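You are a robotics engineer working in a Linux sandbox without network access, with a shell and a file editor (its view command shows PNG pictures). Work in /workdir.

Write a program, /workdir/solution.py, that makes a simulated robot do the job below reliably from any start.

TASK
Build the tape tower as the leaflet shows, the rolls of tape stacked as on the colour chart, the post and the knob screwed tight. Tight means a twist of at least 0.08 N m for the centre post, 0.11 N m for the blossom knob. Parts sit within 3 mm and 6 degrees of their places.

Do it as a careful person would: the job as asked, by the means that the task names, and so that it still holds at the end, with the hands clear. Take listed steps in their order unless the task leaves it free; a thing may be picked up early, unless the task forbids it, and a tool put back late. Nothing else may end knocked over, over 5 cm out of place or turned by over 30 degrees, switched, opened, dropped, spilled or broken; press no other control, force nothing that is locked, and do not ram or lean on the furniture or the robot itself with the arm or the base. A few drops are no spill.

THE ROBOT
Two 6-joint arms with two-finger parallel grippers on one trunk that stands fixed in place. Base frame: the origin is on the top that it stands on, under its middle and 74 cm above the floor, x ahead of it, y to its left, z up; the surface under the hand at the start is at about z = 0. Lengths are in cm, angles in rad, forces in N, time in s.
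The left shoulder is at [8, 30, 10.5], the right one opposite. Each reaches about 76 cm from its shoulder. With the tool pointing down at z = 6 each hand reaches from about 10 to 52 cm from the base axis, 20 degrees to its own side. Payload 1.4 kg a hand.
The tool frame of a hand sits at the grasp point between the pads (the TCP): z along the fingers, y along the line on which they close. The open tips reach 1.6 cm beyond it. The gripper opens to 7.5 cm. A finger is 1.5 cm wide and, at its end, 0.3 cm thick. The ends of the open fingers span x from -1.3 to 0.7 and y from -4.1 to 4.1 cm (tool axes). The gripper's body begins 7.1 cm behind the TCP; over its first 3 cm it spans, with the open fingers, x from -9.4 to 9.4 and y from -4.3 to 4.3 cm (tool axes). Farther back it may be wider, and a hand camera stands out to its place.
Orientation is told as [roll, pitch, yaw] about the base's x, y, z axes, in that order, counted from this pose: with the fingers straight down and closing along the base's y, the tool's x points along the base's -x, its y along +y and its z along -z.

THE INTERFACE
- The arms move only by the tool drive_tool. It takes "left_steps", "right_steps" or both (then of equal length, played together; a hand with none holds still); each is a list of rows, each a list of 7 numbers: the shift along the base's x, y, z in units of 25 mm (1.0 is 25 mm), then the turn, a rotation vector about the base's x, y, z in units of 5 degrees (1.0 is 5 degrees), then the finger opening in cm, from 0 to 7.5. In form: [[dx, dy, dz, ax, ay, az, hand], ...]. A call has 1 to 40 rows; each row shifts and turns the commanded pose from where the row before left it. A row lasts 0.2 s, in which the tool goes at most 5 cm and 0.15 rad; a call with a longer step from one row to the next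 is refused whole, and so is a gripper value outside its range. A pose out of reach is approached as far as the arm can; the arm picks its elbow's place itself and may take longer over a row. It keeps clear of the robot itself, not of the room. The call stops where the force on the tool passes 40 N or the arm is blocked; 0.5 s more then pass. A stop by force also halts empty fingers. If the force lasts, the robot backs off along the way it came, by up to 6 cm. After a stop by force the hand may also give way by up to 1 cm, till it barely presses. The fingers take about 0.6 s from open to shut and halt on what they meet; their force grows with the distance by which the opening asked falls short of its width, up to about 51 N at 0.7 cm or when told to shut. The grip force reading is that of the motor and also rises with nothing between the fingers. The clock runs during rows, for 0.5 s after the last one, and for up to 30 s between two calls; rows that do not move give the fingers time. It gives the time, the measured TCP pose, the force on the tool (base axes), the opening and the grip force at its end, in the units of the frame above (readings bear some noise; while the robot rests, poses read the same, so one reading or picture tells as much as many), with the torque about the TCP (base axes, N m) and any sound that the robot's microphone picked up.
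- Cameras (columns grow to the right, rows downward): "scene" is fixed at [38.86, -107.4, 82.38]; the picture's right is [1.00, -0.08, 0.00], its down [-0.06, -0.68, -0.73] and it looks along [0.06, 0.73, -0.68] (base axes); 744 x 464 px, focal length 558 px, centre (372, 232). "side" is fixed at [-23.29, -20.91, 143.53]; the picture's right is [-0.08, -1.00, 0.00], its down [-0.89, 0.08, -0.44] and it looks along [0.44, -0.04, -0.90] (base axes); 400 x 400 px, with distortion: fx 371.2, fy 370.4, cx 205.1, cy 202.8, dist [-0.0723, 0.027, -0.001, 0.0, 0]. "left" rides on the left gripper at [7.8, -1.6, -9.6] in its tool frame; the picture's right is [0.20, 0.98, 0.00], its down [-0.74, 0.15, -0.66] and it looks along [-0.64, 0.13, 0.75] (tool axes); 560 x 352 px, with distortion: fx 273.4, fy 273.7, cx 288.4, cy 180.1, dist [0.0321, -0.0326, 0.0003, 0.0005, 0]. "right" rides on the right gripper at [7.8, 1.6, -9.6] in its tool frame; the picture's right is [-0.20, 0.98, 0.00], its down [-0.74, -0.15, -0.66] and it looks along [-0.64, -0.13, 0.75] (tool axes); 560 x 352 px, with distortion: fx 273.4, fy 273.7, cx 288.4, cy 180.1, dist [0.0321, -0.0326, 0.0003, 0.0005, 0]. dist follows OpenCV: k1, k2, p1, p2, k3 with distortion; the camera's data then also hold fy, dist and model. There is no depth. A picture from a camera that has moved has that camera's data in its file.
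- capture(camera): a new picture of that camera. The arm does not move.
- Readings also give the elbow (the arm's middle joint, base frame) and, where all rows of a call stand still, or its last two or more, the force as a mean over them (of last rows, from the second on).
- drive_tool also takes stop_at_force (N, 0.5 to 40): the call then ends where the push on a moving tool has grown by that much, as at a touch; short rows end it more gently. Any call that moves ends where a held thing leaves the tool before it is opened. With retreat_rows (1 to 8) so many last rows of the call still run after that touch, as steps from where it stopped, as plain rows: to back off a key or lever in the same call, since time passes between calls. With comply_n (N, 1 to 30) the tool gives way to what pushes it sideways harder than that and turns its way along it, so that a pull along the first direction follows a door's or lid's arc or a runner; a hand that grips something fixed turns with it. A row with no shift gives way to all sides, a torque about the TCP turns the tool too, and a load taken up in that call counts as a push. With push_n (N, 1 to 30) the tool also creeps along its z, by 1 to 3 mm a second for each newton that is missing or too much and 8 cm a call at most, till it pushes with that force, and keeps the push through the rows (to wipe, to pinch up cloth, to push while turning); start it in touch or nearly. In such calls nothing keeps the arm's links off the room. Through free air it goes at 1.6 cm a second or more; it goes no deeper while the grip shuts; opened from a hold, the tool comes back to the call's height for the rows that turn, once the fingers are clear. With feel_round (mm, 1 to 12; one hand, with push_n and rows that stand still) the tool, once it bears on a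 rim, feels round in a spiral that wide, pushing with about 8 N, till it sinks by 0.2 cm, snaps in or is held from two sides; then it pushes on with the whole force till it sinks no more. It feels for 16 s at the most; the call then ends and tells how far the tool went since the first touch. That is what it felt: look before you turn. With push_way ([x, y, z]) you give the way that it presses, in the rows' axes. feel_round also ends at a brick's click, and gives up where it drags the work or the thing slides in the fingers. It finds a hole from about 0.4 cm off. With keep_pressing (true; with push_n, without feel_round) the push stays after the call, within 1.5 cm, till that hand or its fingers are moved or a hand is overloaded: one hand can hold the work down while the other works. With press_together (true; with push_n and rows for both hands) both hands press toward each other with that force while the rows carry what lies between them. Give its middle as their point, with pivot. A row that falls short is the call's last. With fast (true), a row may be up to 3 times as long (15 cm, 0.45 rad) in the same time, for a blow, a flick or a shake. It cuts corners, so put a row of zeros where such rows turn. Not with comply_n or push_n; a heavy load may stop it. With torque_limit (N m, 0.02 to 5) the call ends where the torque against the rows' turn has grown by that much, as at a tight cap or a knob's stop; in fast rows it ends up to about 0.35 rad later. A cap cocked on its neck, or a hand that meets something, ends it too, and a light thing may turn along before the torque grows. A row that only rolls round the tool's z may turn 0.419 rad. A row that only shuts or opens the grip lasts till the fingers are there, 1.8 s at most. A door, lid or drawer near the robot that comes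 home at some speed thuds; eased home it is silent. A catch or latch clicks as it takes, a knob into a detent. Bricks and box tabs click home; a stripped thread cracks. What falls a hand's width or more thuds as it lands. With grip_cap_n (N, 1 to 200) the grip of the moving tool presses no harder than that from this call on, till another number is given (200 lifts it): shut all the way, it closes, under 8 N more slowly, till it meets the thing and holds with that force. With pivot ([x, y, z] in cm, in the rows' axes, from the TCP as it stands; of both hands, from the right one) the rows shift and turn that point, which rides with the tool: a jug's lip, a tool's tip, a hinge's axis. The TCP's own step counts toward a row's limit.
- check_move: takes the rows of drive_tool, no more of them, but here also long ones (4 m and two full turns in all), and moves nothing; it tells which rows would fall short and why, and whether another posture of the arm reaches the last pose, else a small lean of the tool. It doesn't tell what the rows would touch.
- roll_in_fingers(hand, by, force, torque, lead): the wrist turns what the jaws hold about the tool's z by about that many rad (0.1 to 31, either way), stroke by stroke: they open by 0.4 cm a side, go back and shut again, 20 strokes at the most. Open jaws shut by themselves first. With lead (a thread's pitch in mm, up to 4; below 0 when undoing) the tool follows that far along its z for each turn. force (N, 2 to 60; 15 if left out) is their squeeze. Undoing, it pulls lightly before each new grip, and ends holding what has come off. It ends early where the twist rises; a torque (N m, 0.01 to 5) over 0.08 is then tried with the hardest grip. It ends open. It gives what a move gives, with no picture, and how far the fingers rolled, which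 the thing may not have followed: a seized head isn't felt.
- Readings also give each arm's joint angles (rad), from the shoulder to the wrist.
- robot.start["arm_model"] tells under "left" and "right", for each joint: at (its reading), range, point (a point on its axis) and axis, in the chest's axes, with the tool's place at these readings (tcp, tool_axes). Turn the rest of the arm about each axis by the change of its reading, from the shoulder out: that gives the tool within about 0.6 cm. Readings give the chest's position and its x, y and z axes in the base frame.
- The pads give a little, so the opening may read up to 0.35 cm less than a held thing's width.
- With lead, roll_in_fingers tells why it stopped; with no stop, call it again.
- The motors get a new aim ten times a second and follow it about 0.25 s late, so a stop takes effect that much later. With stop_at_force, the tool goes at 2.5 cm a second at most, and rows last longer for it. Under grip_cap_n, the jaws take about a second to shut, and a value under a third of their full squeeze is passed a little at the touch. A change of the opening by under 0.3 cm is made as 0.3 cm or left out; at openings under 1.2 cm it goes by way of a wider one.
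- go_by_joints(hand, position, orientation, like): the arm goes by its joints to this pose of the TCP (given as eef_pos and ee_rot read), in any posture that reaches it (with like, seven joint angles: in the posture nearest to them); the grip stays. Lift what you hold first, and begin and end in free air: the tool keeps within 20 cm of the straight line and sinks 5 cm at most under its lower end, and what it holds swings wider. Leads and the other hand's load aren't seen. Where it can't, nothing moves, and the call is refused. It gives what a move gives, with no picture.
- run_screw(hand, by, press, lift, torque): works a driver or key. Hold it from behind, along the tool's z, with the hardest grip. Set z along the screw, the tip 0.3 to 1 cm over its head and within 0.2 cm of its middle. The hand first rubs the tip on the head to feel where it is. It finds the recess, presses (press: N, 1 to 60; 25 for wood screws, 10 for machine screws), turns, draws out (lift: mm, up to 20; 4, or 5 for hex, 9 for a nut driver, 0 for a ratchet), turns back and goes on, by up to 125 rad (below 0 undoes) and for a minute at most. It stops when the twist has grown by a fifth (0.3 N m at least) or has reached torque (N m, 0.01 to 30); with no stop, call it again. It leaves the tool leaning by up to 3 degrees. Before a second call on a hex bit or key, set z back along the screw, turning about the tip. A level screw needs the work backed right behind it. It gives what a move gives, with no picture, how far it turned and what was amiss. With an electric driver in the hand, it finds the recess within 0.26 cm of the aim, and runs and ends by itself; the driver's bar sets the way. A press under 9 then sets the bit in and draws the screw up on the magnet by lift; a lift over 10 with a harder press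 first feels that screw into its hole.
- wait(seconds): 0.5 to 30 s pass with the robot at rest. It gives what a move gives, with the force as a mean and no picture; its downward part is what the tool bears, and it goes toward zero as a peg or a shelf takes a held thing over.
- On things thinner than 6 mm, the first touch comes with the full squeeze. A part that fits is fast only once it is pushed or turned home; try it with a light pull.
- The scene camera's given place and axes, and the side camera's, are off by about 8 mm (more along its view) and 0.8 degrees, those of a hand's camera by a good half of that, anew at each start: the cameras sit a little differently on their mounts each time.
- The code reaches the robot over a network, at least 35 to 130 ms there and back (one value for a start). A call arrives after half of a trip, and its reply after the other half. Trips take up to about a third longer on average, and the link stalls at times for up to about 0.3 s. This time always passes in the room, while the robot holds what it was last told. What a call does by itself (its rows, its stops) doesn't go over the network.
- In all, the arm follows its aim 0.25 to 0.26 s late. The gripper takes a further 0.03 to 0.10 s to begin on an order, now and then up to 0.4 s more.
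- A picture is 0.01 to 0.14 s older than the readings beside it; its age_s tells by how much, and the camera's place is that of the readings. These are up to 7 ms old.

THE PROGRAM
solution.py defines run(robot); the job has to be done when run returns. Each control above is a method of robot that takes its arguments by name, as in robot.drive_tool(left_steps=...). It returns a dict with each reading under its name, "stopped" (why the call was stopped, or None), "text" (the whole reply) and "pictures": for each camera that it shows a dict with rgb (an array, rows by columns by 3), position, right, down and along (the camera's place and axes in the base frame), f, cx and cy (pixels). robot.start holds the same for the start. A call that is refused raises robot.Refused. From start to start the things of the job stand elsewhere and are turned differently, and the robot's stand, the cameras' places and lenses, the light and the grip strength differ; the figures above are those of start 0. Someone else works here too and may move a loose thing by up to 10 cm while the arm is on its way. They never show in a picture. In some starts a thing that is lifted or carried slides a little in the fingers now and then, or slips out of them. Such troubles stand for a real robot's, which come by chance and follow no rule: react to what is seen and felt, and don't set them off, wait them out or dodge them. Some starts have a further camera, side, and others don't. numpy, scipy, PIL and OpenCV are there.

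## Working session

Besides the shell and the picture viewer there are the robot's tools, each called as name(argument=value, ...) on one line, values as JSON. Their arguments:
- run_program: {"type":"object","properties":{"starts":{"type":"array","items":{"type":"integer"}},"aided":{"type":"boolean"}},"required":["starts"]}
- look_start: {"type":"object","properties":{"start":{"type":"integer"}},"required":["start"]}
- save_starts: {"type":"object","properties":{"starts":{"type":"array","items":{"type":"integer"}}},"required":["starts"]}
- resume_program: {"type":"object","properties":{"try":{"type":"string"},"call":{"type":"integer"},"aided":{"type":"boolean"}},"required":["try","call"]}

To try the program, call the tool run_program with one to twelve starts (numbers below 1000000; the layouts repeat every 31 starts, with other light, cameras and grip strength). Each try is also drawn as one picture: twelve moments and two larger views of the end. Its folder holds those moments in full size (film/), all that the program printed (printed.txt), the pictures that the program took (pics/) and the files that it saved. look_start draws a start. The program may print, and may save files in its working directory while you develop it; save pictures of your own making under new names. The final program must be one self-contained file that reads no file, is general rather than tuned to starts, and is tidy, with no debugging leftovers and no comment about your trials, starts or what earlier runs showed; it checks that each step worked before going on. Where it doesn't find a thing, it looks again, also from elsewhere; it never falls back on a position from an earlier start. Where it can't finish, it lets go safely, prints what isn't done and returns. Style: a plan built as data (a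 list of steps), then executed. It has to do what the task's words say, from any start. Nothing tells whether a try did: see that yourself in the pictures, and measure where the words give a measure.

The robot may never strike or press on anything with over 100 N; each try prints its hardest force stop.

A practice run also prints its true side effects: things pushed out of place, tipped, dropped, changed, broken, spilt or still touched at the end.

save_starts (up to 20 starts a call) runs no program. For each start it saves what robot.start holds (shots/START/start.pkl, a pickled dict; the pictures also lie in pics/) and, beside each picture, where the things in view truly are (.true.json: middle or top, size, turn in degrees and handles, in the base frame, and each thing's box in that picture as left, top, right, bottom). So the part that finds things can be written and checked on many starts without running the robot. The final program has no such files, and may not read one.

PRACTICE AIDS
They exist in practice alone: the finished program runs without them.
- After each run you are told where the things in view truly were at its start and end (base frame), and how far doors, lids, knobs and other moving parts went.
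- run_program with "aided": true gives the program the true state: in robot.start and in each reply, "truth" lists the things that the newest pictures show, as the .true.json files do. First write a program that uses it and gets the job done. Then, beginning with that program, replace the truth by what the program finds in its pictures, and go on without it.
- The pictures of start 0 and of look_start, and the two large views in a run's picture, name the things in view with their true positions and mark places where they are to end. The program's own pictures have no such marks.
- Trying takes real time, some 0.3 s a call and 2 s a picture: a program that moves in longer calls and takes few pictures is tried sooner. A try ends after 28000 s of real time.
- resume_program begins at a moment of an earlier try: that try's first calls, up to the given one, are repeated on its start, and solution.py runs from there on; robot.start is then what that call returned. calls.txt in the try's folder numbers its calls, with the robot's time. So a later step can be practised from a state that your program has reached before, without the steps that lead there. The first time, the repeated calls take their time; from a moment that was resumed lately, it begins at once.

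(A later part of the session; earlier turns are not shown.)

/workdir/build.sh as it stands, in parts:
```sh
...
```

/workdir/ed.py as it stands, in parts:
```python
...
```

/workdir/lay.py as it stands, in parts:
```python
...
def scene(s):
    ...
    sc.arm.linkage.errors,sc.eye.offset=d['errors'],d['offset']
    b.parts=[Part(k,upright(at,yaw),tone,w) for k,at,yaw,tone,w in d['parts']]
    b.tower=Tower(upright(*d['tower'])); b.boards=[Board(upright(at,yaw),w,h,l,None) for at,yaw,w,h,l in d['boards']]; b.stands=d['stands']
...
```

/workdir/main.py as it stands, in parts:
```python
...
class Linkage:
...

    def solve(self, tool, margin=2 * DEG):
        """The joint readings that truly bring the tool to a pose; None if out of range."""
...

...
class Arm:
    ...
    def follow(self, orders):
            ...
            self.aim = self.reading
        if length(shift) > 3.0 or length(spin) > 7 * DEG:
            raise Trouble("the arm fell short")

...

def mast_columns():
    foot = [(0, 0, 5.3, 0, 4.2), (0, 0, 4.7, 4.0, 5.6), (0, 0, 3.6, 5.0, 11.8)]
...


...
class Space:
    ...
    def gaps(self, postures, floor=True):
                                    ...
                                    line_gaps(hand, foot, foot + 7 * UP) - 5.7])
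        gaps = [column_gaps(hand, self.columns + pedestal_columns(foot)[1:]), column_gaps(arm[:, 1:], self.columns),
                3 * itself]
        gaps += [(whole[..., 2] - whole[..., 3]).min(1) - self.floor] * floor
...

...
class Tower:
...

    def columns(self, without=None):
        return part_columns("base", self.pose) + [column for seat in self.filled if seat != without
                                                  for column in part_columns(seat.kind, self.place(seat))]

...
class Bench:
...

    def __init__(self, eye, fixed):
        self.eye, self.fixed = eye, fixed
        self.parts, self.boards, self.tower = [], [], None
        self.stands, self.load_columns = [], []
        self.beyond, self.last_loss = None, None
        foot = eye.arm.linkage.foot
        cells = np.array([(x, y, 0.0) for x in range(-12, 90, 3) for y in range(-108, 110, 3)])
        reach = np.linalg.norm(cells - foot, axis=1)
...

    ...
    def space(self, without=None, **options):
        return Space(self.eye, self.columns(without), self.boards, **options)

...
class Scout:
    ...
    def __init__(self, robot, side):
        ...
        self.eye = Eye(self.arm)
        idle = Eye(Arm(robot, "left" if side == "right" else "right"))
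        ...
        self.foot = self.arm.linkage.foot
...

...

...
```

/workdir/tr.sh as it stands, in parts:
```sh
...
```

```bash
cd /workdir; export OMP_NUM_THREADS=1 OPENBLAS_NUM_THREADS=1; grep -n "fixed\|pedestal_columns" src/* | cut -c1-170; grep -n "def tool_axes" src/*; sh tr.sh 48.71 536 536 | cut -c1-200; cat > /tmp/e.py <<'E'
from ed import *
sub('p1','''    def solve(self, tool,''','''    def drift(self):
        """How far these true poses are shifted as a whole, given that in mid-range the readings' places are right."""
        middle = Pose(self.foot + [30, 0, 10], tool_axes(0, 0))
        return (self.true_pose(self.angles(middle)).at - middle.at) * [1, 0.5, 0]

    def solve(self, tool,''')
sub('p4','''def mast_columns():''','''def guard_columns(foot):
    """The room over that plate. It looks free, but the hand is stopped there."""
    return [(foot[0], foot[1] + y, 3.4, 0, 5.6) for y in (-8.2, -5, 0, 5, 8.2)]


def shifted_columns(columns, shift):
    return [(x + shift[0], y + shift[1], *rest) for x, y, *rest in columns]


def mast_columns():''',
'''[column_gaps(hand, self.columns + pedestal_columns(foot)[1:]), column_gaps(arm[:, 1:], self.columns),
                3 * itself]''','''[column_gaps(hand, self.columns), column_gaps(arm[:, 1:], self.columns), 3 * itself]''')
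sub('p5','''    def __init__(self, eye, fixed):
        self.eye, self.fixed = eye, fixed
''','''    def __init__(self, eye, idle):
        foot = eye.arm.linkage.foot
        self.eye, self.fixed = eye, mast_columns() + arm_columns(idle)
        self.guards = pedestal_columns(foot)[1:] + guard_columns(foot) + guard_columns(idle.arm.linkage.foot)
''','''        foot = eye.arm.linkage.foot
        cells =''','''        cells =''',
'''    def columns(self, without=None):
        loose''','''    def place_robot(self):
        """Move the robot's fixed parts into the frame of the true poses."""
        drift = self.eye.arm.linkage.drift()
        self.fixed, self.guards = shifted_columns(self.fixed, drift), shifted_columns(self.guards, drift)

    def columns(self, without=None):
        loose''',
'Space(self.eye, self.columns(without), self.boards','Space(self.eye, self.columns(without) + self.guards, self.boards')
sub('p6','''        idle = Eye(Arm(robot, "left" if side == "right" else "right"))
        self.bench = Bench(self.eye, mast_columns() + arm_columns(idle))''','''        self.bench = Bench(self.eye, Eye(Arm(robot, "left" if side == "right" else "right")))''',
'''        self.eye.adjust()
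''','''        self.eye.adjust()
        self.bench.place_robot()
''')
sub('p3','''        if length(shift) > 3.0 or length(spin) > 7 * DEG:''','''        if length(shift) > (1.6 if length(self.read("force")) > 12 else 3.0) or length(spin) > 7 * DEG:''')
E
PYTHONPATH=/workdir:$PYTHONPATH python3 /tmp/e.py; sh build.sh; sed -i 's/    b.parts=\[Part/    b.place_robot(); b.parts=[Part/' lay.py; (python3 t30.py 2 3 4 5 6 7 8 9 > /tmp/a.txt &  python3 t30.py 1 11 13 15 16 17 21 24 26 28 30 > /tmp/b.txt; wait); cat /tmp/a.txt /tmp/b.txt
```

```text
src/p4_room.py:55:    return ball_columns(balls) + pedestal_columns(arm.linkage.foot)
src/p4_room.py:78:def pedestal_columns(foot):
src/p4_room.py:132:        gaps = [column_gaps(hand, self.columns + pedestal_columns(foot)[1:]), column_gaps(arm[:, 1:], self.columns),
src/p5_bench.py:102:    def __init__(self, eye, fixed):
src/p5_bench.py:103:        self.eye, self.fixed = eye, fixed
src/p5_bench.py:115:        return self.fixed + self.stands + loose + (self.tower.columns(without) if self.tower else [])
src/p5_bench.py:122:        screens = self.fixed + self.load_columns + pedestal_columns(self.eye.arm.linkage.foot)[:1]
src/p1_base.py:126:def tool_axes(yaw, tilt, roll=0.0):
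536 n3 d[0.15 -0.77 -4.51] r[-0.0 -0.1 0.0] w6.6 -> t590.5 [0.72 15.87 7.59] F[-1.2 0.1 18.8] T[0.42 -0.68 0.1] w6.58/0.0
537 cap #near [ 0.05 -0.2  -0.21] 0.58 88 [-0.03  0.03 -0.01] 0.75 57
538 n4 d[-0.53 -0.79 -4.09] r[0.4 1.3 -0.0] w6.6 -> t591.8 [0.74 15.42 7.29] F[-0.7 -0.9 0.3] T[0.03 -0.03 -0.05] w6.58/0.1 STOP stopped in row 4 (left hand): the force on the tool passed its limit at
539 n3 d[0.0 0.0 0.0] r[0.0 0.0 0.0] w7.5 -> t593.1 [0.7 15.42 7.28] F[-0.5 0.6 0.4] T[-0.01 -0.04 -0.02] w7.5/0.1 | stops so far: 1 the hardest at 43 N
540 n3 d[-0.26 0.78 3.98] r[0.2 0.3 0.1] w7.5 -> t594.3 [0.68 16.7 10.94] F[0.4 -0.1 -1.7] T[-0.03 0.0 -0.05] w7.5/0.0 | stops so far: 1 the hardest at 43 N
541 check_move l=n5 d[36.07 -7.82 9.65] r[-7.7 -7.6 93.9] w7.5
542 n17 d[36.07 -7.82 9.65] r[-7.6 -7.6 93.9] w7.5 -> t599.0 [36.34 8.96 20.85] F[-4.4 3.7 -4.0] T[-0.1 -0.02 -0.06] w7.5/0.1 | stops so far: 1 the hardest at 43 N
543 cap #overlook [39.59 21.61 -0.11] 15.5 0.73 170
544 check_move l=n10 d[-36.35 6.85 -17.57] r[16.6 7.6 -183.0] w6.6 #fetch white [ 0.59 17.15  0.49] r 14 [-172.84   10.  ] 6.6
545 n31 d[-34.84 6.98 -10.08] r[16.4 7.4 -183.0] w6.6 -> t606.4 [1.75 15.72 10.68] F[1.2 -0.6 1.4] T[0.07 -0.05 -0.03] w6.61/0.1 | stops so far: 1 the hardest at 43 N
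546 cap #hover True [ 0.19 -0.12  0.1 ]
547 check_move l=n4 d[-1.29 -0.26 -7.39] r[0.0 0.3 -0.0] w6.6
548 n3 d[-0.79 -0.22 -4.89] r[0.0 0.2 -0.0] w6.6 -> t607.9 [1.3 15.86 7.65] F[-0.1 -3.6 25.3] T[1.52 -0.14 -0.02] w6.58/0.1 | stops so far: 1 the hardest at 43 N
549 cap #near [ 0.03 -0.22 -0.33] 0.53 80 [0.03 0.03 0.01] 0.70 53
550 n4 d[-0.72 -0.94 -4.12] r[0.1 1.9 -0.5] w6.6 -> t609.1 [1.45 15.92 7.91] F[0.2 -0.9 5.9] T[0.2 0.0 -0.04] w6.61/0.1 STOP stopped in row 3 (left hand): the force on the tool passed its limit at 48 
551 n3 d[0.0 0.0 0.0] r[0.0 0.0 0.0] w7.5 -> t610.5 [1.4 15.48 8.05] F[-0.5 -1.5 7.4] T[0.5 -0.07 -0.01] w7.48/0.1 | stops so far: 2 the hardest at 48 N
552 n3 d[0.54 -0.32 4.13] r[-0.8 -0.2 -0.3] w7.5 -> t611.6 [1.92 15.7 11.17] F[-1.0 -0.1 -1.3] T[-0.02 -0.01 0.05] w7.5/0.0 | stops so far: 2 the hardest at 48 N
553 check_move l=n8 d[34.51 -7.14 8.93] r[-21.1 -5.4 182.0] w7.5
554 n31 d[34.51 -7.14 8.93] r[-21.0 -5.6 182.0] w7.5 -> t619.1 [36.45 8.43 20.41] F[0.3 -0.8 0.1] T[0.0 -0.01 0.0] w7.5/0.1 | stops so far: 2 the hardest at 48 N
555 cap #overlook [39.61 21.64 -0.07] 15.5 0.72 169
556 check_move l=n11 d[-36.72 6.82 -18.06] r[34.9 -14.5 -164.1] w6.6 #fetch white [ 0.78 17.03  0.59] r 14 [-156.93  -10.  ] 6.6
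557 n33 d[-37.92 6.33 -10.56] r[34.5 -14.7 -164.1] w6.6 -> t627.6 [-1.54 14.86 9.87] F[0.5 0.6 1.5] T[0.02 0.0 0.04] w6.58/0.1 | stops so far: 2 the hardest at 48 N
558 cap #hover True [-0.   -0.02  0.12]
559 check_move l=n4 d[1.2 0.46 -7.38] r[-0.0 -0.1 0.0] w6.6
560 n3 d[0.79 0.3 -4.88] r[-0.0 -0.1 0.0] w6.6 -> t629.1 [-0.91 15.15 4.9] F[-1.5 0.1 1.9] T[0.06 -0.01 0.03] w6.58/0.1 | stops so far: 2 the hardest at 48 N
561 cap #near [-0.05 -0.08 -0.03] 0.66 99 [-0.    0.01  0.01] 0.65 49
562 n2 d[0.28 0.07 -2.12] r[-0.0 -0.0 0.0] w6.6 -> t630.2 [-0.7 15.28 2.88] F[-0.8 -1.0 0.3] T[0.07 0.04 -0.02] w6.58/0.0 | stops so far: 2 the hardest at 48 N
563 n1 d[0.42 -0.09 0.13] r[-0.4 -0.9 0.2] w6.6 -> t630.9 [-0.24 15.09 2.93] F[0.2 0.9 0.1] T[0.01 0.03 -0.01] w6.58/0.2 | stops so far: 2 the hardest at 48 N
564 n3 d[0.0 0.0 0.0] r[0.0 0.0 0.0] w0.0 grip_cap_n=14 -> t634.0 [-0.17 15.08 2.91] F[-0.3 0.6 1.1] T[0.0 -0.04 -0.01] w3.95/12.3 | stops so far: 2 the hardest at 48 N #hold [-0.06 -0.14  0.8 ]
565 n3 d[-0.93 -0.22 3.37] r[0.3 0.3 -0.3] w0.0 -> t635.1 [-0.94 14.78 6.11] F[2.5 1.3 -1.4] T[-0.04 0.02 -0.05] w3.95/11.6 | stops so far: 2 the hardest at 48 N
566 check_move l=n13 d[47.18 8.58 1.69] r[-16.3 24.6 249.7] w0.0
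567 n40 d[38.82 -1.96 8.99] r[-12.7 22.1 213.3] w0.0 -> t644.8 [37.93 12.73 15.21] F[-2.6 0.1 -1.9] T[0.03 -0.04 -0.01] w3.95/11.7 | stops so far: 2 the hardest at 48 N
568 n6 d[8.38 10.54 -0.99] r[-3.4 2.6 36.3] w0.0 -> t646.8 [46.13 23.26 14.12] F[-6.4 -0.5 -2.2] T[-0.01 -0.02 -0.02] w3.95/11.5 | stops so far: 2 the hardest at 48 N
569 cap #tower [ 0.17 -0.15  0.02] -0.2 z -0.05 0.60 122 #inhand [ 0.02  0.05 -0.  ] [-0.1  0.   0. ] 0.18 10 [-0.43  0.14  0.56] [-0.3 -3.7  0. ] 0.19 10
570 n2 d[0.17 -0.17 -2.08] r[-0.0 -0.0 -0.2] w0.0 -> t647.8 [46.5 23.19 12.33] F[0.6 0.2 1.9] T[0.02 0.03 0.01] w3.95/12.2 | stops so far: 2 the hardest at 48 N
571 cap #tower [ 0.   -0.06  0.  ] -0.1 z -0.04 0.57 107 #inhand [ 0.01 -0.04  0.  ] [ 0.1 -0.2 -0. ] 0.22 13 [-0.23 -0.04  1.04] [ 0.1 -4.1  0. ] 0.37 20
572 n1 d[0.03 -0.07 -0.32] r[-0.5 0.3 0.0] w0.0 -> t648.7 [46.49 23.18 12.0] F[0.3 0.0 0.0] T[0.04 0.01 -0.01] w3.95/11.8 | stops so far: 2 the hardest at 48 N #low [-0.05  0.06  3.07] 0.01
573 n1 d[0.03 -0.06 -0.3] r[-0.1 -0.1 -0.1] w0.0 -> t649.6 [46.51 23.22 11.45] F[6.8 0.7 2.1] T[0.08 0.11 0.02] w3.95/11.5 | stops so far: 2 the hardest at 48 N #low [-0.03  0.09  2.53] -0.23
574 n1 d[0.01 -0.1 -0.3] r[0.1 -0.1 -0.1] w0.0 -> t650.4 [46.5 23.05 11.15] F[1.5 0.4 0.6] T[0.02 0.01 -0.01] w3.95/11.7 | stops so far: 2 the hardest at 48 N #low [-0.04 -0.06  2.22] -0.24
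575 n1 d[0.02 0.07 -0.3] r[-0.1 -0.1 0.0] w0.0 -> t651.2 [46.52 23.16 10.85] F[1.7 -0.2 0.3] T[0.07 0.02 -0.01] w3.95/12.0 | stops so far: 2 the hardest at 48 N #low [-0.02  0.04  1.92] -0.23
576 n1 d[-0.0 -0.04 -0.3] r[0.1 -0.1 -0.1] w0.0 -> t651.9 [46.55 23.11 10.6] F[2.2 -0.5 1.1] T[0.03 0.03 0.03] w3.95/11.6 | stops so far: 2 the hardest at 48 N #low [ 0.01 -0.01  1.67] -0.18
577 n1 d[-0.03 0.01 -0.31] r[0.0 -0.0 -0.1] w0.0 -> t652.7 [46.41 23.05 10.12] F[-2.4 0.3 -0.6] T[0.02 0.0 0.01] w3.98/13.3 | stops so far: 2 the hardest at 48 N #low [-0.13 -0.07  1.2 ] -0.35
578 n1 d[0.11 0.07 -0.7] r[0.1 -0.2 0.1] w0.0 -> t653.4 [46.54 23.14 9.76] F[0.4 -1.3 -0.5] T[0.0 0.03 0.0] w4.0/15.1 | stops so far: 2 the hardest at 48 N #low [0.01 0.02 0.83] -0.02
579 n1 d[-0.02 -0.02 -0.31] r[0.0 0.1 -0.1] w0.0 -> t654.2 [46.51 23.16 9.38] F[-0.2 -0.1 0.2] T[0.0 0.07 -0.01] w4.0/14.9 | stops so far: 2 the hardest at 48 N #low [-0.02  0.04  0.45] -0.09
580 n1 d[0.0 -0.04 -0.31] r[0.0 0.1 -0.1] w0.0 -> t655.0 [46.51 23.04 9.32] F[2.1 -0.2 1.8] T[0.03 0.03 0.0] w4.0/15.2 | stops so far: 2 the hardest at 48 N #low [-0.02 -0.08  0.39] 0.16
581 n1 d[0.0 0.08 -0.31] r[0.0 0.2 0.3] w0.0 -> t655.7 [46.55 23.17 9.29] F[1.4 -0.1 5.7] T[0.08 0.18 0.01] w4.0/14.7 | stops so far: 2 the hardest at 48 N #low [0.02 0.05 0.36] 0.43
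582 n1 d[-0.04 -0.05 -0.31] r[0.0 0.2 0.2] w0.0 -> t656.5 [46.54 23.13 9.29] F[2.7 0.2 5.2] T[0.13 0.15 0.01] w4.0/14.5 | stops so far: 2 the hardest at 48 N #low [ 0.02 -0.    0.35] 0.73
583 n1 d[-0.03 -0.01 -0.31] r[0.3 0.3 -0.2] w0.0 -> t657.2 [46.5 22.97 9.27] F[2.4 0.9 4.9] T[0.1 0.2 -0.04] w4.0/14.9 | stops so far: 2 the hardest at 48 N #low [-0.02 -0.16  0.33] 1.02
584 n1 d[0.0 0.0 -0.3] r[0.0 0.0 0.0] w0.0 -> t658.0 [46.53 22.94 9.24] F[1.9 2.0 7.5] T[0.07 0.15 -0.06] w4.03/14.7 | stops so far: 2 the hardest at 48 N #low [ 0.02 -0.19  0.29] 1.29
585 n1 d[0.0 0.0 0.49] r[0.0 0.0 0.0] w0.0 -> t658.7 [46.52 22.93 9.28] F[-0.1 0.5 3.3] T[-0.01 0.07 -0.05] w4.0/14.9 | stops so far: 2 the hardest at 48 N #REST white 0.29 [-0.06  0.  ]
586 n3 d[0.0 0.0 0.0] r[0.0 0.0 0.0] w5.1 -> t660.1 [46.51 23.01 9.03] F[-0.6 0.4 0.8] T[-0.03 0.04 -0.05] w5.1/0.0 | stops so far: 2 the hardest at 48 N
587 n4 d[-0.09 -0.08 5.8] r[-0.1 -1.0 -0.0] w5.1 -> t661.4 [46.38 23.06 13.93] F[4.9 0.6 1.9] T[0.0 0.03 0.01] w5.1/0.1 | stops so far: 2 the hardest at 48 N
588 cap #CONFIRM white [ 0.04 -0.01 -0.06] 0.1 0.51 27 #DONE stack the white roll at the back left
589 check_move l=n8 d[2.06 -13.95 -12.15] r[20.2 -16.2 -118.3] w6.6 #fetch blue [46.6   9.69  0.  ] r 45 [-26.56   5.  ] 6.6
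590 n24 d[1.49 -13.64 -4.65] r[20.3 -16.2 -118.3] w6.6 -> t667.8 [47.97 9.34 9.43] F[-10.0 4.7 -3.3] T[0.01 -0.12 0.0] w6.61/0.1 | stops so far: 2 the hardest at 48 N
591 cap #hover True [ 0.22 -0.09  0.14]
592 check_move l=n4 d[0.79 -0.4 -7.36] r[-0.0 -0.0 -0.0] w6.6
593 n3 d[0.6 -0.29 -4.86] r[-0.0 -0.0 0.0] w6.6 -> t669.4 [48.48 8.99 4.42] F[6.5 -2.9 2.0] T[0.04 0.04 0.02] w6.61/0.0 | stops so far: 2 the hardest at 48 N
594 cap #near [ 0.05 -0.07  0.04] 0.52 98 [-0. -0. -0.] 0.77 89
595 n2 d[0.21 -0.16 -2.06] r[-0.0 -0.0 -0.0] w6.6 -> t670.5 [48.69 8.81 2.68] F[1.1 -0.3 1.3] T[0.0 0.04 0.03] w6.61/0.0 | stops so far: 2 the hardest at 48 N
596 n1 d[0.16 0.09 0.08] r[0.6 0.2 0.1] w6.6 -> t671.2 [48.82 8.95 2.66] F[-2.7 0.2 -0.8] T[-0.04 -0.05 -0.04] w6.61/0.1 | stops so far: 2 the hardest at 48 N
597 n3 d[0.0 0.0 0.0] r[0.0 0.0 0.0] w0.0 grip_cap_n=14 -> t674.3 [48.95 8.99 2.52] F[1.4 -1.3 0.2] T[0.04 -0.01 -0.02] w3.95/10.8 | stops so far: 2 the hardest at 48 N #hold [ 0.02 -0.12  0.66]
598 n3 d[-0.33 0.13 3.27] r[-0.3 -0.1 -0.1] w0.0 -> t675.5 [48.44 9.24 5.51] F[-1.6 0.3 -0.8] T[0.0 -0.04 -0.01] w3.95/11.0 | stops so far: 2 the hardest at 48 N
599 check_move l=n3 d[-8.09 7.19 -1.98] r[2.3 -0.3 -25.3] w0.0
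600 n6 d[-8.05 7.21 8.32] r[2.3 -0.3 -25.3] w0.0 -> t677.5 [40.36 16.27 14.08] F[6.0 -2.7 2.3] T[0.01 -0.07 -0.02] w3.95/10.4 | stops so far: 2 the hardest at 48 N
601 cap #tower [-0.14  0.1  -0.04] 0.1 z -0.04 0.74 130 #inhand [ 0.13 -0.   -0.01] [-0.3  0.4  0. ] 0.67 60
602 n2 d[-0.23 0.2 -2.11] r[-0.1 -0.5 0.1] w0.0 -> t678.5 [40.17 16.44 11.94] F[2.7 -1.5 1.6] T[0.01 0.04 0.04] w3.95/10.9 | stops so far: 2 the hardest at 48 N
603 cap #tower [ 0.06  0.   -0.03] 0.1 z -0.08 0.66 116 #inhand [ 0.01 -0.01 -0.  ] [-0.3 -0.   0. ] 0.68 61
604 n1 d[0.21 0.16 -0.28] r[0.0 -0.8 0.4] w0.0 -> t679.4 [40.47 16.61 11.73] F[4.9 -3.2 1.6] T[0.05 0.05 0.07] w3.95/11.5 | stops so far: 2 the hardest at 48 N #low [ 0.07 -0.    7.42] 0.04
605 n1 d[-0.09 -0.01 -0.31] r[0.3 0.1 0.1] w0.0 -> t680.2 [40.36 16.66 11.32] F[1.6 -0.8 0.0] T[0.03 -0.02 0.0] w3.95/10.9 | stops so far: 2 the hardest at 48 N #low [-0.04  0.05  7.01] -0.06
606 n1 d[0.02 -0.06 -0.31] r[0.3 0.0 0.1] w0.0 -> t680.9 [40.37 16.59 11.22] F[0.9 0.4 0.4] T[0.03 0.03 -0.04] w3.95/11.2 | stops so far: 2 the hardest at 48 N #low [-0.02  0.    6.91] 0.14
607 n1 d[0.01 0.01 -0.31] r[-0.1 0.3 -0.2] w0.0 -> t681.7 [40.41 16.63 10.82] F[1.5 0.4 0.5] T[0.01 0.01 0.03] w3.95/10.1 | stops so far: 2 the hardest at 48 N #low [0.02 0.03 6.51] 0.05
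608 n1 d[-0.03 -0.03 -0.31] r[-0.0 0.2 0.2] w0.0 -> t682.4 [40.4 16.58 10.72] F[0.6 -0.4 0.7] T[0.04 0.0 -0.02] w3.95/10.8 | stops so far: 2 the hardest at 48 N #low [ 0.01 -0.01  6.41] 0.26
609 n1 d[-0.02 0.02 -0.31] r[-0.0 0.4 0.2] w0.0 -> t683.2 [40.37 16.67 10.49] F[1.8 -0.8 2.3] T[0.04 0.03 0.05] w3.95/10.7 | stops so far: 2 the hardest at 48 N #low [-0.03  0.07  6.19] 0.35
610 n1 d[0.01 -0.07 -0.3] r[0.0 -0.0 -0.4] w0.0 -> t683.9 [40.36 16.58 10.18] F[1.1 -0.2 1.6] T[0.0 0.02 -0.02] w3.95/10.7 | stops so far: 2 the hardest at 48 N #low [-0.04 -0.01  5.88] 0.35
611 n1 d[0.02 0.02 -0.7] r[0.0 -0.0 -0.3] w0.0 -> t684.7 [40.39 16.59 9.28] F[0.7 -0.2 1.1] T[0.0 0.02 0.03] w3.98/12.9 | stops so far: 2 the hardest at 48 N #low [-0.   -0.    4.97] 0.14
612 n1 d[-0.02 0.01 -0.71] r[-0.0 0.1 0.2] w0.0 -> t685.5 [40.37 16.65 8.6] F[-5.9 2.5 -1.3] T[0.02 -0.08 0.02] w4.0/13.6 | stops so far: 2 the hardest at 48 N #low [-0.03  0.05  4.31] 0.18
613 n1 d[-0.0 -0.05 -0.69] r[0.1 -0.4 0.1] w0.0 -> t686.3 [40.34 16.53 7.83] F[1.1 0.0 -0.3] T[0.0 0.0 -0.01] w4.0/14.2 | stops so far: 2 the hardest at 48 N #low [-0.05 -0.05  3.53] 0.09
614 n1 d[0.03 0.07 -0.7] r[-0.1 0.0 0.2] w0.0 -> t687.0 [40.41 16.56 7.31] F[0.0 0.5 -0.2] T[-0.04 0.04 0.02] w4.0/13.7 | stops so far: 2 the hardest at 48 N #low [ 0.03 -0.02  3.01] 0.27
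615 n1 d[-0.05 0.04 -0.7] r[-0.1 0.0 -0.2] w0.0 -> t687.8 [40.42 16.66 6.6] F[3.3 -1.9 1.4] T[0.04 0.04 0.04] w4.0/13.7 | stops so far: 2 the hardest at 48 N #low [0.05 0.07 2.29] 0.26
616 n1 d[-0.06 -0.06 -0.71] r[0.0 0.3 -0.1] w0.0 -> t688.5 [40.28 16.59 5.95] F[-0.4 -1.3 -0.7] T[-0.01 0.02 -0.02] w4.0/13.8 | stops so far: 2 the hardest at 48 N #low [-0.11  0.    1.66] 0.34
617 n1 d[0.08 0.0 -0.69] r[0.0 -0.3 0.1] w0.0 -> t689.5 [40.38 16.48 5.22] F[4.5 -2.0 1.1] T[-0.02 0.07 -0.04] w4.0/13.6 | stops so far: 2 the hardest at 48 N #low [ 0.   -0.11  0.91] 0.29
618 n1 d[-0.02 0.11 -0.31] r[0.1 0.0 0.2] w0.0 -> t690.3 [40.38 16.62 4.89] F[-0.1 -0.6 -0.9] T[0.05 0.04 0.03] w4.0/13.6 | stops so far: 2 the hardest at 48 N #low [0.01 0.02 0.58] 0.26 #REST blue 0.
619 n3 d[0.0 0.0 0.0] r[0.0 0.0 0.0] w5.1 -> t691.6 [40.36 16.68 4.77] F[0.5 -0.3 0.0] T[0.01 0.02 0.02] w5.1/0.0 | stops so far: 2 the hardest at 48 N
620 n7 d[-0.08 -0.03 9.3] r[-0.4 0.0 -0.5] w5.1 -> t693.6 [40.23 16.7 13.85] F[-1.3 0.4 -0.6] T[0.0 -0.05 0.0] w5.1/0.1 | stops so far: 2 the hardest at 48 N
621 cap #CONFIRM blue [ 0.03  0.01 -0.  ] 0.0 0.72 31 #DONE stack the blue roll at the back right
622 check_move l=n6 d[11.02 18.35 -11.98] r[-4.7 -4.6 57.6] w6.6 #fetch teal [49.46 34.54 -0.01] r 44 [ 5.97 10.  ] 6.6
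623 n14 d[9.74 18.21 -4.49] r[-4.7 -4.6 57.6] w6.6 -> t697.5 [49.94 34.76 9.53] F[-2.9 0.2 -0.3] T[-0.06 -0.01 -0.06] w6.61/0.0 | stops so far: 2 the hardest at 48 N
624 cap #hover True [-0.01 -0.04  0.05]
625 check_move l=n4 d[1.26 0.1 -7.44] r[-0.0 -0.0 -0.0] w6.6
626 n3 d[0.84 0.05 -4.94] r[-0.0 -0.0 -0.0] w6.6 -> t699.1 [50.83 35.0 4.85] F[-0.1 0.1 1.1] T[-0.01 0.07 0.0] w6.61/0.0 | stops so far: 2 the hardest at 48 N
627 cap #near [ 0.08 -0.01 -0.05] 0.59 114 [-0.04 -0.    0.04] 0.83 96
628 n2 d[0.39 0.02 -2.11] r[-0.0 -0.0 -0.0] w6.6 -> t700.1 [51.24 35.09 2.75] F[0.9 -0.3 1.0] T[0.0 0.05 0.05] w6.61/0.1 | stops so far: 2 the hardest at 48 N
629 n1 d[0.18 -0.1 -0.01] r[0.2 0.6 0.3] w6.6 -> t701.0 [51.47 34.96 2.63] F[-7.3 0.2 -1.4] T[-0.07 -0.06 -0.02] w6.61/0.1 | stops so far: 2 the hardest at 48 N
630 n3 d[0.0 0.0 0.0] r[0.0 0.0 0.0] w0.0 grip_cap_n=14 -> t704.0 [51.42 34.92 2.52] F[-0.3 -0.8 0.4] T[0.01 0.0 0.0] w3.92/11.4 | stops so far: 2 the hardest at 48 N #hold [-0.07  0.07  0.7 ]
631 n3 d[-0.78 -0.04 3.38] r[-0.3 -0.0 -0.3] w0.0 -> t705.2 [50.52 34.89 5.58] F[7.1 0.7 0.8] T[0.06 0.03 0.07] w3.92/11.4 | stops so far: 2 the hardest at 48 N
632 check_move l=n6 d[-10.36 -18.35 -0.96] r[2.1 0.4 -58.0] w0.0
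633 n17 d[-10.33 -18.34 8.34] r[2.1 0.4 -58.0] w0.0 -> t709.4 [40.35 16.52 14.18] F[-2.2 0.3 -0.9] T[0.04 0.05 0.01] w3.92/11.8 | stops so far: 2 the hardest at 48 N
634 cap #tower [ 0.02 -0.06 -0.02] -0.0 z -0.17 0.62 123 #inhand [ 0.11 -0.01 -0.  ] [-0.4  0.1 -0. ] 0.72 65
< truncated lines 108-526 >
...9.0 [41.87 21.82 13.4] F[-1.3 -0.4 -1.2] T[0.03 0.06 -0.03] w4.82/0.0 | stops so far: 2 the hardest at 48 N
1054 n1 d[0.09 -0.13 0.04] r[-0.2 -0.1 -0.3] w4.8 -> t1129.8 [41.88 21.64 13.43] F[0.3 0.6 -0.6] T[0.01 0.0 -0.02] w4.82/0.0 | stops so far: 2 the hardest at 48 N
1055 n3 d[0.0 0.0 0.0] r[0.0 0.0 0.0] w0.0 grip_cap_n=30 -> t1131.5 [42.02 21.59 13.66] F[0.3 0.9 0.8] T[-0.04 0.0 -0.01] w3.19/28.5 | stops so far: 2 the hardest at 48 N
1056 n2 d[0.06 0.33 0.39] r[1.9 0.2 -15.7] w0.0 -> t1132.5 [42.03 21.75 13.61] F[-4.5 -0.3 -3.8] T[-0.09 -0.3 0.07] w3.19/28.1 | stops so far: 2 the hardest at 48 N
1057 n2 d[-0.02 -0.03 -0.04] r[1.3 0.1 -15.9] w0.0 -> t1133.5 [42.03 21.74 13.6] F[2.6 -3.2 0.1] T[0.26 0.21 0.08] w3.19/28.0 | stops so far: 2 the hardest at 48 N
1058 n2 d[-0.03 -0.03 -0.03] r[1.3 0.1 -15.9] w0.0 -> t1134.4 [41.98 21.62 13.55] F[-2.4 -0.6 -2.7] T[0.1 0.12 0.02] w3.19/28.2 | stops so far: 2 the hardest at 48 N
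1059 n2 d[-0.03 -0.03 -0.02] r[1.3 0.1 -15.9] w0.0 -> t1135.3 [41.97 21.63 13.52] F[-5.2 -0.1 -4.8] T[0.0 -0.13 0.08] w3.19/27.9 | stops so far: 2 the hardest at 48 N
1060 n2 d[-0.03 -0.03 -0.01] r[1.3 0.1 -15.9] w0.0 -> t1136.3 [41.94 21.59 13.52] F[-0.8 -1.5 -2.8] T[0.22 0.06 0.04] w3.19/27.9 | stops so far: 2 the hardest at 48 N
1061 n2 d[-0.03 -0.02 0.0] r[1.3 0.1 -15.9] w0.0 -> t1137.3 [41.91 21.54 13.55] F[3.7 -1.1 -0.1] T[0.24 0.03 0.08] w3.19/28.6 | stops so far: 2 the hardest at 48 N
1062 n2 d[-0.03 -0.02 0.02] r[1.3 0.0 -15.9] w0.0 -> t1138.2 [41.87 21.53 13.52] F[-4.6 -0.3 -3.8] T[0.26 -0.2 0.07] w3.19/28.0 | stops so far: 2 the hardest at 48 N
1063 n2 d[-0.02 -0.01 0.03] r[1.3 0.0 -16.0] w0.0 -> t1139.2 [41.87 21.52 13.56] F[0.5 -2.0 1.1] T[0.23 -0.18 0.05] w3.19/28.3 | stops so far: 2 the hardest at 48 N
1064 n2 d[-0.01 -0.0 0.04] r[1.3 -0.0 -16.0] w0.0 -> t1140.2 [41.84 21.48 13.64] F[3.9 -2.0 2.1] T[0.07 0.1 0.08] w3.19/27.9 | stops so far: 2 the hardest at 48 N
1065 n2 d[-0.0 0.01 0.05] r[1.3 -0.0 -16.0] w0.0 -> t1141.1 [41.82 21.47 13.67] F[4.9 -2.0 1.4] T[0.1 0.08 0.08] w3.19/27.6 | stops so far: 2 the hardest at 48 N
1066 n2 d[0.01 0.01 0.05] r[1.3 -0.0 -16.0] w0.0 -> t1142.1 [41.86 21.53 13.7] F[4.4 -1.9 1.5] T[0.11 0.15 0.03] w3.19/27.8 | stops so far: 2 the hardest at 48 N
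1067 n2 d[0.02 0.02 0.05] r[1.3 -0.1 -16.0] w0.0 -> t1143.0 [41.76 21.43 13.69] F[-4.3 0.3 -3.4] T[-0.05 0.03 0.06] w3.19/27.6 | stops so far: 2 the hardest at 48 N
1068 n2 d[0.03 0.02 0.05] r[1.4 -0.1 -16.0] w0.0 -> t1144.0 [41.86 21.58 13.78] F[2.9 -1.7 0.4] T[0.08 0.18 0.02] w3.19/28.2 | stops so far: 2 the hardest at 48 N #twists 6 [0.04 0.08 0.07 0.05 0.08 0
1069 n3 d[0.0 0.0 0.0] r[0.0 0.0 0.0] w4.8 -> t1145.3 [41.83 21.6 14.05] F[-0.9 0.8 -0.9] T[-0.06 0.01 0.0] w4.87/0.0 | stops so far: 2 the hardest at 48 N
1070 n1 d[-0.0 -0.0 -0.0] r[-0.0 0.0 0.1] w4.8 -> t1146.2 [41.83 21.6 14.05] F[-1.2 0.2 0.4] T[-0.06 0.02 -0.01] w4.87/0.0 | stops so far: 2 the hardest at 48 N
1071 n26 d[0.18 0.14 -0.13] r[-16.9 -0.5 207.3] w4.8 -> t1152.0 [42.26 21.78 13.84] F[5.2 -1.5 2.3] T[0.06 0.03 -0.03] w4.87/0.0 | stops so far: 2 the hardest at 48 N
1072 cap #tower [ 0.08 -0.04  0.01] 0.3 z -0.02 0.78 45
1073 n1 d[-0.22 -0.13 -0.39] r[-0.2 -0.0 0.2] w4.8 -> t1152.8 [41.93 21.66 13.48] F[5.3 -0.6 2.0] T[0.04 0.06 0.01] w4.87/0.0 | stops so far: 2 the hardest at 48 N
1074 n1 d[0.11 -0.01 -0.03] r[-0.3 -0.3 0.0] w4.8 -> t1153.6 [41.97 21.73 13.4] F[-2.9 -0.6 -1.3] T[0.04 0.0 0.02] w4.87/0.1 | stops so far: 2 the hardest at 48 N
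1075 n1 d[0.07 -0.08 0.05] r[0.1 -0.1 -0.5] w4.8 -> t1154.4 [42.02 21.61 13.5] F[0.6 0.1 -1.0] T[-0.04 0.03 0.03] w4.87/0.0 | stops so far: 2 the hardest at 48 N
1076 n3 d[0.0 0.0 0.0] r[0.0 0.0 0.0] w0.0 grip_cap_n=30 -> t1156.1 [42.03 21.64 13.63] F[-0.8 0.4 -0.1] T[0.02 0.0 0.03] w3.22/26.1 | stops so far: 2 the hardest at 48 N
1077 n2 d[0.11 0.17 0.32] r[1.9 0.5 -15.7] w0.0 -> t1157.1 [42.02 21.67 13.57] F[-4.5 0.4 -3.9] T[-0.16 -0.25 0.08] w3.22/25.9 | stops so far: 2 the hardest at 48 N
1078 n2 d[-0.02 -0.03 -0.04] r[1.3 0.1 -15.9] w0.0 -> t1158.0 [42.02 21.67 13.57] F[3.8 -2.0 -0.4] T[0.12 0.01 0.04] w3.19/30.0 | stops so far: 2 the hardest at 48 N
1079 n2 d[-0.03 -0.03 -0.03] r[1.3 0.1 -15.9] w0.0 -> t1159.0 [41.98 21.66 13.53] F[3.0 -0.8 0.1] T[0.15 0.17 0.04] w3.19/30.3 | stops so far: 2 the hardest at 48 N
1080 n2 d[-0.03 -0.03 -0.02] r[1.3 0.1 -15.9] w0.0 -> t1159.9 [41.94 21.55 13.5] F[0.7 -0.9 -0.6] T[0.23 0.12 0.08] w3.19/30.7 | stops so far: 2 the hardest at 48 N
1081 n2 d[-0.03 -0.03 -0.01] r[1.3 0.1 -15.9] w0.0 -> t1160.9 [41.88 21.48 13.48] F[-4.3 0.1 -3.7] T[0.02 0.01 0.07] w3.19/30.2 | stops so far: 2 the hardest at 48 N
1082 n2 d[-0.03 -0.02 0.0] r[1.3 0.1 -15.9] w0.0 -> t1161.8 [41.91 21.57 13.47] F[-5.8 -0.9 -3.6] T[0.35 0.06 0.07] w3.19/30.1 | stops so far: 2 the hardest at 48 N
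1083 n2 d[-0.03 -0.02 0.02] r[1.3 0.0 -15.9] w0.0 -> t1162.8 [41.87 21.56 13.49] F[-4.4 -0.8 -3.6] T[0.09 -0.1 0.06] w3.19/30.4 | stops so far: 2 the hardest at 48 N
1084 n2 d[-0.02 -0.01 0.03] r[1.3 0.0 -16.0] w0.0 -> t1163.8 [41.83 21.54 13.56] F[3.4 -1.9 0.9] T[0.29 -0.11 0.07] w3.19/30.3 | stops so far: 2 the hardest at 48 N
1085 n2 d[-0.01 -0.0 0.04] r[1.3 -0.0 -16.0] w0.0 -> t1164.7 [41.81 21.56 13.6] F[4.6 -1.8 1.8] T[0.13 0.04 0.04] w3.22/30.3 | stops so far: 2 the hardest at 48 N
1086 n2 d[-0.0 0.01 0.05] r[1.3 -0.0 -16.0] w0.0 -> t1165.7 [41.82 21.53 13.61] F[1.6 -1.3 -0.3] T[0.06 -0.16 0.05] w3.22/29.9 | stops so far: 2 the hardest at 48 N
1087 n2 d[0.01 0.01 0.05] r[1.3 -0.0 -16.0] w0.0 -> t1166.8 [41.82 21.45 13.67] F[5.7 -2.2 1.8] T[-0.01 0.18 -0.05] w3.22/30.3 | stops so far: 2 the hardest at 48 N
1088 n2 d[0.02 0.02 0.05] r[1.3 -0.1 -16.0] w0.0 -> t1167.8 [41.85 21.61 13.73] F[6.5 -2.5 2.4] T[0.14 0.29 0.1] w3.22/30.9 | stops so far: 2 the hardest at 48 N
1089 n2 d[0.03 0.02 0.05] r[1.4 -0.1 -16.0] w0.0 -> t1168.8 [41.85 21.63 13.72] F[-0.8 -1.6 -1.6] T[0.05 0.08 0.07] w3.22/30.5 | stops so far: 2 the hardest at 48 N #twists 7 [ 0.07  0.07  0.06  0.07 
1090 n3 d[0.0 0.0 0.0] r[0.0 0.0 0.0] w4.8 -> t1170.1 [41.9 21.6 13.86] F[1.2 -0.5 -0.6] T[-0.04 -0.02 0.0] w4.82/0.1 | stops so far: 2 the hardest at 48 N
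1091 n1 d[0.0 0.0 0.0] r[0.0 -0.0 -0.0] w4.8 -> t1171.0 [41.9 21.6 13.87] F[0.1 -0.5 0.9] T[0.03 0.01 0.0] w4.82/0.1 | stops so far: 2 the hardest at 48 N
1092 n26 d[0.18 0.14 -0.13] r[-16.9 -0.5 207.3] w4.8 -> t1176.9 [42.18 21.87 13.92] F[-3.3 -0.1 -1.9] T[0.06 -0.05 0.05] w4.82/0.1 | stops so far: 2 the hardest at 48 N
1093 cap #tower [-0.08  0.05 -0.02] 0.0 z -0.04 0.78 45
1094 n1 d[-0.22 -0.18 -0.49] r[-0.3 -0.1 -0.2] w4.8 -> t1177.8 [41.99 21.73 13.42] F[1.5 -0.1 1.3] T[-0.01 0.04 -0.01] w4.82/0.0 | stops so far: 2 the hardest at 48 N
1095 n3 d[0.0 0.0 0.0] r[0.0 0.0 0.0] w0.0 grip_cap_n=30 -> t1179.5 [42.0 21.74 13.46] F[-0.3 -0.8 0.2] T[0.02 0.04 0.05] w3.16/29.1 | stops so far: 2 the hardest at 48 N
1096 n2 d[0.13 0.2 0.42] r[1.6 0.2 -15.7] w0.0 -> t1180.5 [42.06 21.81 13.42] F[-2.6 -0.9 -3.9] T[0.04 -0.1 0.05] w3.16/28.1 | stops so far: 2 the hardest at 48 N
1097 n2 d[-0.02 -0.03 -0.04] r[1.3 0.1 -15.9] w0.0 -> t1181.5 [42.05 21.69 13.36] F[-6.0 0.5 -4.6] T[-0.05 -0.1 -0.01] w3.16/28.4 | stops so far: 2 the hardest at 48 N
1098 n2 d[-0.03 -0.03 -0.03] r[1.3 0.1 -15.9] w0.0 -> t1182.7 [42.04 21.69 13.36] F[-5.6 0.6 -3.3] T[-0.03 -0.1 0.09] w3.14/28.0 | stops so far: 2 the hardest at 48 N
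1099 n2 d[-0.03 -0.03 -0.02] r[1.3 0.1 -15.9] w0.0 -> t1183.6 [42.04 21.63 13.36] F[-1.8 0.4 -2.7] T[-0.05 -0.03 0.05] w3.14/27.6 | stops so far: 2 the hardest at 48 N
1100 n2 d[-0.03 -0.03 -0.01] r[1.3 0.1 -15.9] w0.0 -> t1184.6 [42.02 21.58 13.39] F[4.5 -1.4 -1.5] T[0.1 0.11 0.06] w3.14/27.7 | stops so far: 2 the hardest at 48 N
1101 n2 d[-0.03 -0.02 0.0] r[1.3 0.1 -15.9] w0.0 -> t1185.5 [41.97 21.46 13.36] F[3.0 -1.6 0.6] T[0.09 0.0 0.05] w3.14/27.6 | stops so far: 2 the hardest at 48 N
1102 n2 d[-0.03 -0.02 0.02] r[1.3 0.0 -15.9] w0.0 -> t1186.5 [41.96 21.4 13.41] F[6.9 -2.1 0.2] T[0.23 -0.05 0.07] w3.14/27.7 | stops so far: 2 the hardest at 48 N
1103 n2 d[-0.02 -0.01 0.03] r[1.3 0.0 -16.0] w0.0 -> t1187.4 [41.92 21.46 13.37] F[-1.3 0.2 -1.8] T[0.05 -0.06 0.05] w3.14/27.6 | stops so far: 2 the hardest at 48 N
1104 n2 d[-0.01 -0.0 0.04] r[1.3 -0.0 -16.0] w0.0 -> t1188.5 [41.89 21.49 13.43] F[4.7 -3.1 0.2] T[0.28 -0.14 0.09] w3.14/27.3 | stops so far: 2 the hardest at 48 N
1105 n2 d[-0.0 0.01 0.05] r[1.3 -0.0 -16.0] w0.0 -> t1189.5 [41.81 21.43 13.46] F[-4.1 0.2 -2.9] T[-0.05 0.08 0.03] w3.14/27.1 | stops so far: 2 the hardest at 48 N
1106 n2 d[0.01 0.01 0.05] r[1.3 -0.0 -16.0] w0.0 -> t1190.4 [41.81 21.4 13.51] F[0.0 -1.2 -0.9] T[-0.04 0.03 0.05] w3.14/27.9 | stops so far: 2 the hardest at 48 N
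1107 n2 d[0.02 0.02 0.05] r[1.3 -0.1 -16.0] w0.0 -> t1191.4 [41.81 21.47 13.58] F[3.2 -1.7 -0.1] T[0.04 0.07 0.07] w3.14/27.1 | stops so far: 2 the hardest at 48 N
1108 n2 d[0.03 0.02 0.05] r[1.4 -0.1 -16.0] w0.0 -> t1192.3 [41.8 21.51 13.57] F[1.3 -0.9 -0.1] T[-0.05 -0.02 0.03] w3.14/27.7 | stops so far: 2 the hardest at 48 N #twists 8 [0.06 0.05 0.07 0.05 0.09
1109 n3 d[0.0 0.0 0.0] r[0.0 0.0 0.0] w4.8 -> t1193.7 [41.85 21.54 13.7] F[1.1 -0.5 0.3] T[-0.04 0.07 0.01] w4.84/0.1 | stops so far: 2 the hardest at 48 N
1110 n1 d[-0.0 -0.0 -0.0] r[-0.0 0.0 0.0] w4.8 -> t1194.6 [41.85 21.55 13.7] F[1.7 -0.6 0.9] T[-0.09 -0.01 0.02] w4.84/0.1 | stops so far: 2 the hardest at 48 N
1111 n26 d[0.18 0.14 -0.13] r[-16.9 -0.5 207.3] w4.8 -> t1200.3 [42.15 21.87 13.86] F[2.2 -0.9 0.2] T[0.01 -0.01 -0.02] w4.84/0.1 | stops so far: 2 the hardest at 48 N
1112 cap #tower [ 0.01 -0.06  0.01] -0.0 z -0.03 0.74 42
1113 n1 d[-0.18 -0.24 -0.42] r[-0.4 -0.1 0.2] w4.8 -> t1201.2 [41.92 21.78 13.43] F[0.7 -0.3 0.8] T[0.0 -0.01 0.02] w4.84/0.0 | stops so far: 2 the hardest at 48 N
1114 n1 d[0.05 -0.15 0.01] r[-0.3 -0.1 -0.1] w4.8 -> t1201.9 [41.97 21.7 13.49] F[-3.3 0.0 -1.3] T[0.04 -0.02 0.04] w4.84/0.0 | stops so far: 2 the hardest at 48 N
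1115 n3 d[0.0 0.0 0.0] r[0.0 0.0 0.0] w0.0 grip_cap_n=30 -> t1203.7 [42.02 21.69 13.5] F[1.3 -0.5 0.9] T[-0.02 -0.18 0.02] w3.08/28.7 | stops so far: 2 the hardest at 48 N
1116 n2 d[0.13 0.3 0.37] r[2.0 0.2 -16.0] w0.0 -> t1204.7 [42.13 21.79 13.52] F[2.8 -1.2 -0.8] T[-0.17 -0.34 0.05] w3.08/28.2 | stops so far: 2 the hardest at 48 N
1117 n2 d[-0.02 -0.03 -0.04] r[1.3 0.1 -15.9] w0.0 -> t1205.7 [42.03 21.67 13.43] F[2.2 -1.5 -0.9] T[-0.02 0.0 0.06] w3.08/28.8 | stops so far: 2 the hardest at 48 N
1118 n2 d[-0.03 -0.03 -0.03] r[1.3 0.1 -15.9] w0.0 -> t1206.6 [42.0 21.58 13.36] F[-6.2 0.9 -5.7] T[0.0 -0.11 0.07] w3.08/28.4 | stops so far: 2 the hardest at 48 N
1119 n2 d[-0.03 -0.03 -0.02] r[1.3 0.1 -15.9] w0.0 -> t1207.6 [42.0 21.58 13.37] F[1.6 -0.7 -0.9] T[0.13 0.17 0.08] w3.08/28.9 | stops so far: 2 the hardest at 48 N
1120 n2 d[-0.03 -0.03 -0.01] r[1.3 0.1 -15.9] w0.0 -> t1208.5 [42.0 21.6 13.35] F[-2.7 -1.6 -3.6] T[0.43 -0.07 0.09] w3.08/28.8 | stops so far: 2 the hardest at 48 N
1121 n2 d[-0.03 -0.02 0.0] r[1.3 0.1 -15.9] w0.0 -> t1209.5 [41.94 21.45 13.32] F[-6.3 0.2 -5.0] T[-0.01 -0.22 0.06] w3.08/28.3 | stops so far: 2 the hardest at 48 N
1122 n2 d[-0.03 -0.02 0.02] r[1.3 0.0 -15.9] w0.0 -> t1210.4 [41.95 21.44 13.38] F[5.2 -1.0 1.2] T[0.26 -0.22 0.06] w3.08/28.2 | stops so far: 2 the hardest at 48 N
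1123 n2 d[-0.02 -0.01 0.03] r[1.3 0.0 -16.0] w0.0 -> t1211.4 [41.91 21.47 13.36] F[-3.3 -1.1 -2.5] T[0.24 -0.37 0.04] w3.08/28.4 | stops so far: 2 the hardest at 48 N
1124 n2 d[-0.01 -0.0 0.04] r[1.3 -0.0 -16.0] w0.0 -> t1212.3 [41.89 21.44 13.4] F[-4.5 -0.6 -4.9] T[0.07 -0.43 0.04] w3.08/28.1 | stops so far: 2 the hardest at 48 N
1125 n2 d[-0.0 0.01 0.05] r[1.3 -0.0 -16.0] w0.0 -> t1213.3 [41.86 21.39 13.45] F[-3.8 1.0 -4.4] T[0.04 -0.46 0.06] w3.08/28.6 | stops so far: 2 the hardest at 48 N
1126 n2 d[0.01 0.01 0.05] r[1.3 -0.0 -16.0] w0.0 -> t1214.2 [41.84 21.41 13.51] F[2.8 -1.4 -0.5] T[-0.03 -0.33 0.03] w3.08/28.7 | stops so far: 2 the hardest at 48 N
1127 n2 d[0.02 0.02 0.05] r[1.3 -0.1 -16.0] w0.0 -> t1215.2 [41.83 21.38 13.53] F[3.5 -0.7 -0.7] T[0.04 -0.11 0.07] w3.08/28.5 | stops so far: 2 the hardest at 48 N
1128 n2 d[0.03 0.02 0.05] r[1.4 -0.1 -16.0] w0.0 -> t1216.2 [41.79 21.54 13.56] F[-2.9 -0.6 -3.2] T[0.22 0.22 0.16] w3.08/29.0 | stops so far: 2 the hardest at 48 N #twists 9 [0.09 0.06 0.06 0.04 0.04
1129 n3 d[0.0 0.0 0.0] r[0.0 0.0 0.0] w4.8 -> t1217.6 [41.82 21.56 13.65] F[0.5 0.0 -0.3] T[-0.04 0.0 0.03] w4.9/0.0 | stops so far: 2 the hardest at 48 N
1130 n1 d[0.0 0.0 0.0] r[0.0 -0.0 -0.1] w4.8 -> t1218.5 [41.82 21.56 13.65] F[0.5 0.2 -0.9] T[-0.05 0.02 0.06] w4.9/0.0 | stops so far: 2 the hardest at 48 N
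1131 n26 d[0.18 0.14 -0.13] r[-16.9 -0.5 207.3] w4.8 -> t1224.4 [42.13 21.74 13.86] F[-3.7 1.1 -2.2] T[-0.03 -0.04 -0.03] w4.9/0.1 | stops so far: 2 the hardest at 48 N
1132 cap #tower [-0.07 -0.11 -0.  ] -0.6 z -0.03 0.64 35
1133 n1 d[-0.23 -0.22 -0.42] r[-0.4 -0.1 0.1] w4.8 -> t1225.3 [41.84 21.72 13.53] F[-1.5 0.3 -0.9] T[-0.02 0.04 -0.02] w4.9/0.0 | stops so far: 2 the hardest at 48 N
1134 n1 d[0.06 -0.2 -0.09] r[-0.2 -0.1 -0.0] w4.8 -> t1226.0 [41.91 21.62 13.49] F[0.4 -0.1 0.6] T[-0.03 0.0 -0.01] w4.9/0.0 | stops so far: 2 the hardest at 48 N
1135 n3 d[0.0 0.0 0.0] r[0.0 0.0 0.0] w0.0 grip_cap_n=30 -> t1228.0 [41.96 21.59 13.47] F[0.7 0.4 1.9] T[0.04 0.23 0.02] w3.16/28.3 | stops so far: 2 the hardest at 48 N
1136 n2 d[0.09 0.28 0.46] r[1.9 0.3 -16.0] w0.0 -> t1229.0 [42.0 21.65 13.43] F[-2.0 -0.9 -3.2] T[-0.07 -0.05 0.3] w3.16/28.7 | stops so far: 2 the hardest at 48 N
1137 n1 d[-0.01 -0.01 -0.02] r[0.7 0.1 -8.0] w0.0 -> t1229.7 [42.0 21.67 13.42] F[-1.4 0.4 -3.5] T[0.09 0.08 0.38] w3.16/28.0 | stops so far: 2 the hardest at 48 N #twists 10 [0.06 0.04 0.04 0.06 0.03
1138 n3 d[0.0 0.0 0.0] r[0.0 0.0 0.0] w4.8 -> t1231.2 [42.02 21.68 13.67] F[0.0 -0.3 -0.4] T[0.0 -0.05 0.06] w4.87/0.0 | stops so far: 2 the hardest at 48 N
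1139 n3 d[0.15 0.21 3.3] r[0.2 0.1 0.5] w4.8 -> t1232.4 [42.16 21.83 17.23] F[-3.0 -0.1 -2.0] T[-0.01 -0.03 -0.02] w4.87/0.0 | stops so far: 2 the hardest at 48 N
1140 cap #tower [ 0.04  0.19 -0.01] -0.5 z -0.04 0.73 44 #DONE screw the blossom knob tight
1141 n3 d[0.15 0.15 3.71] r[-0.8 -4.4 -0.1] w4.8 -> t1233.7 [43.61 21.74 20.82] F[-2.5 0.6 -4.3] T[-0.07 -0.27 0.01] w4.87/0.1 | stops so far: 2 the hardest at 48 N
1142 n14 d[-15.97 3.29 -0.12] r[13.1 0.9 -79.1] w4.8 -> t1237.1 [26.26 25.38 20.87] F[2.5 0.2 3.2] T[-0.02 0.1 0.02] w4.87/0.2 | stops so far: 2 the hardest at 48 N #DONE take the hand clear
2 pink@65:haul t55 d6  | plate@64:t45 o5.5 4s
3 knob@57:t30 o5.8 4s
4 yellow@58:t30 o6.6 | knob@64:t45 o5.8 6s
5  7s
6  5s
7 purple@66:haul t55 d7  4s
8 knob@62:t40 o5.8 5s
9 spindle@74:NONE | yellow@66:t45 o6.6 5s
1 orange@60:t35 o6.6 | green@59:t30 o6.6 | plate@64:t45 o5.5 5s
11 brown@66:haul t55 d7  5s
13 green@69:haul t55 d10  5s
15  5s
16  4s
17 yellow@9:NONE 9s
21  7s
24  4s
26  5s
28 blue@69:haul t55 d10  5s
30 orange@67:haul t60 d8  5s
```

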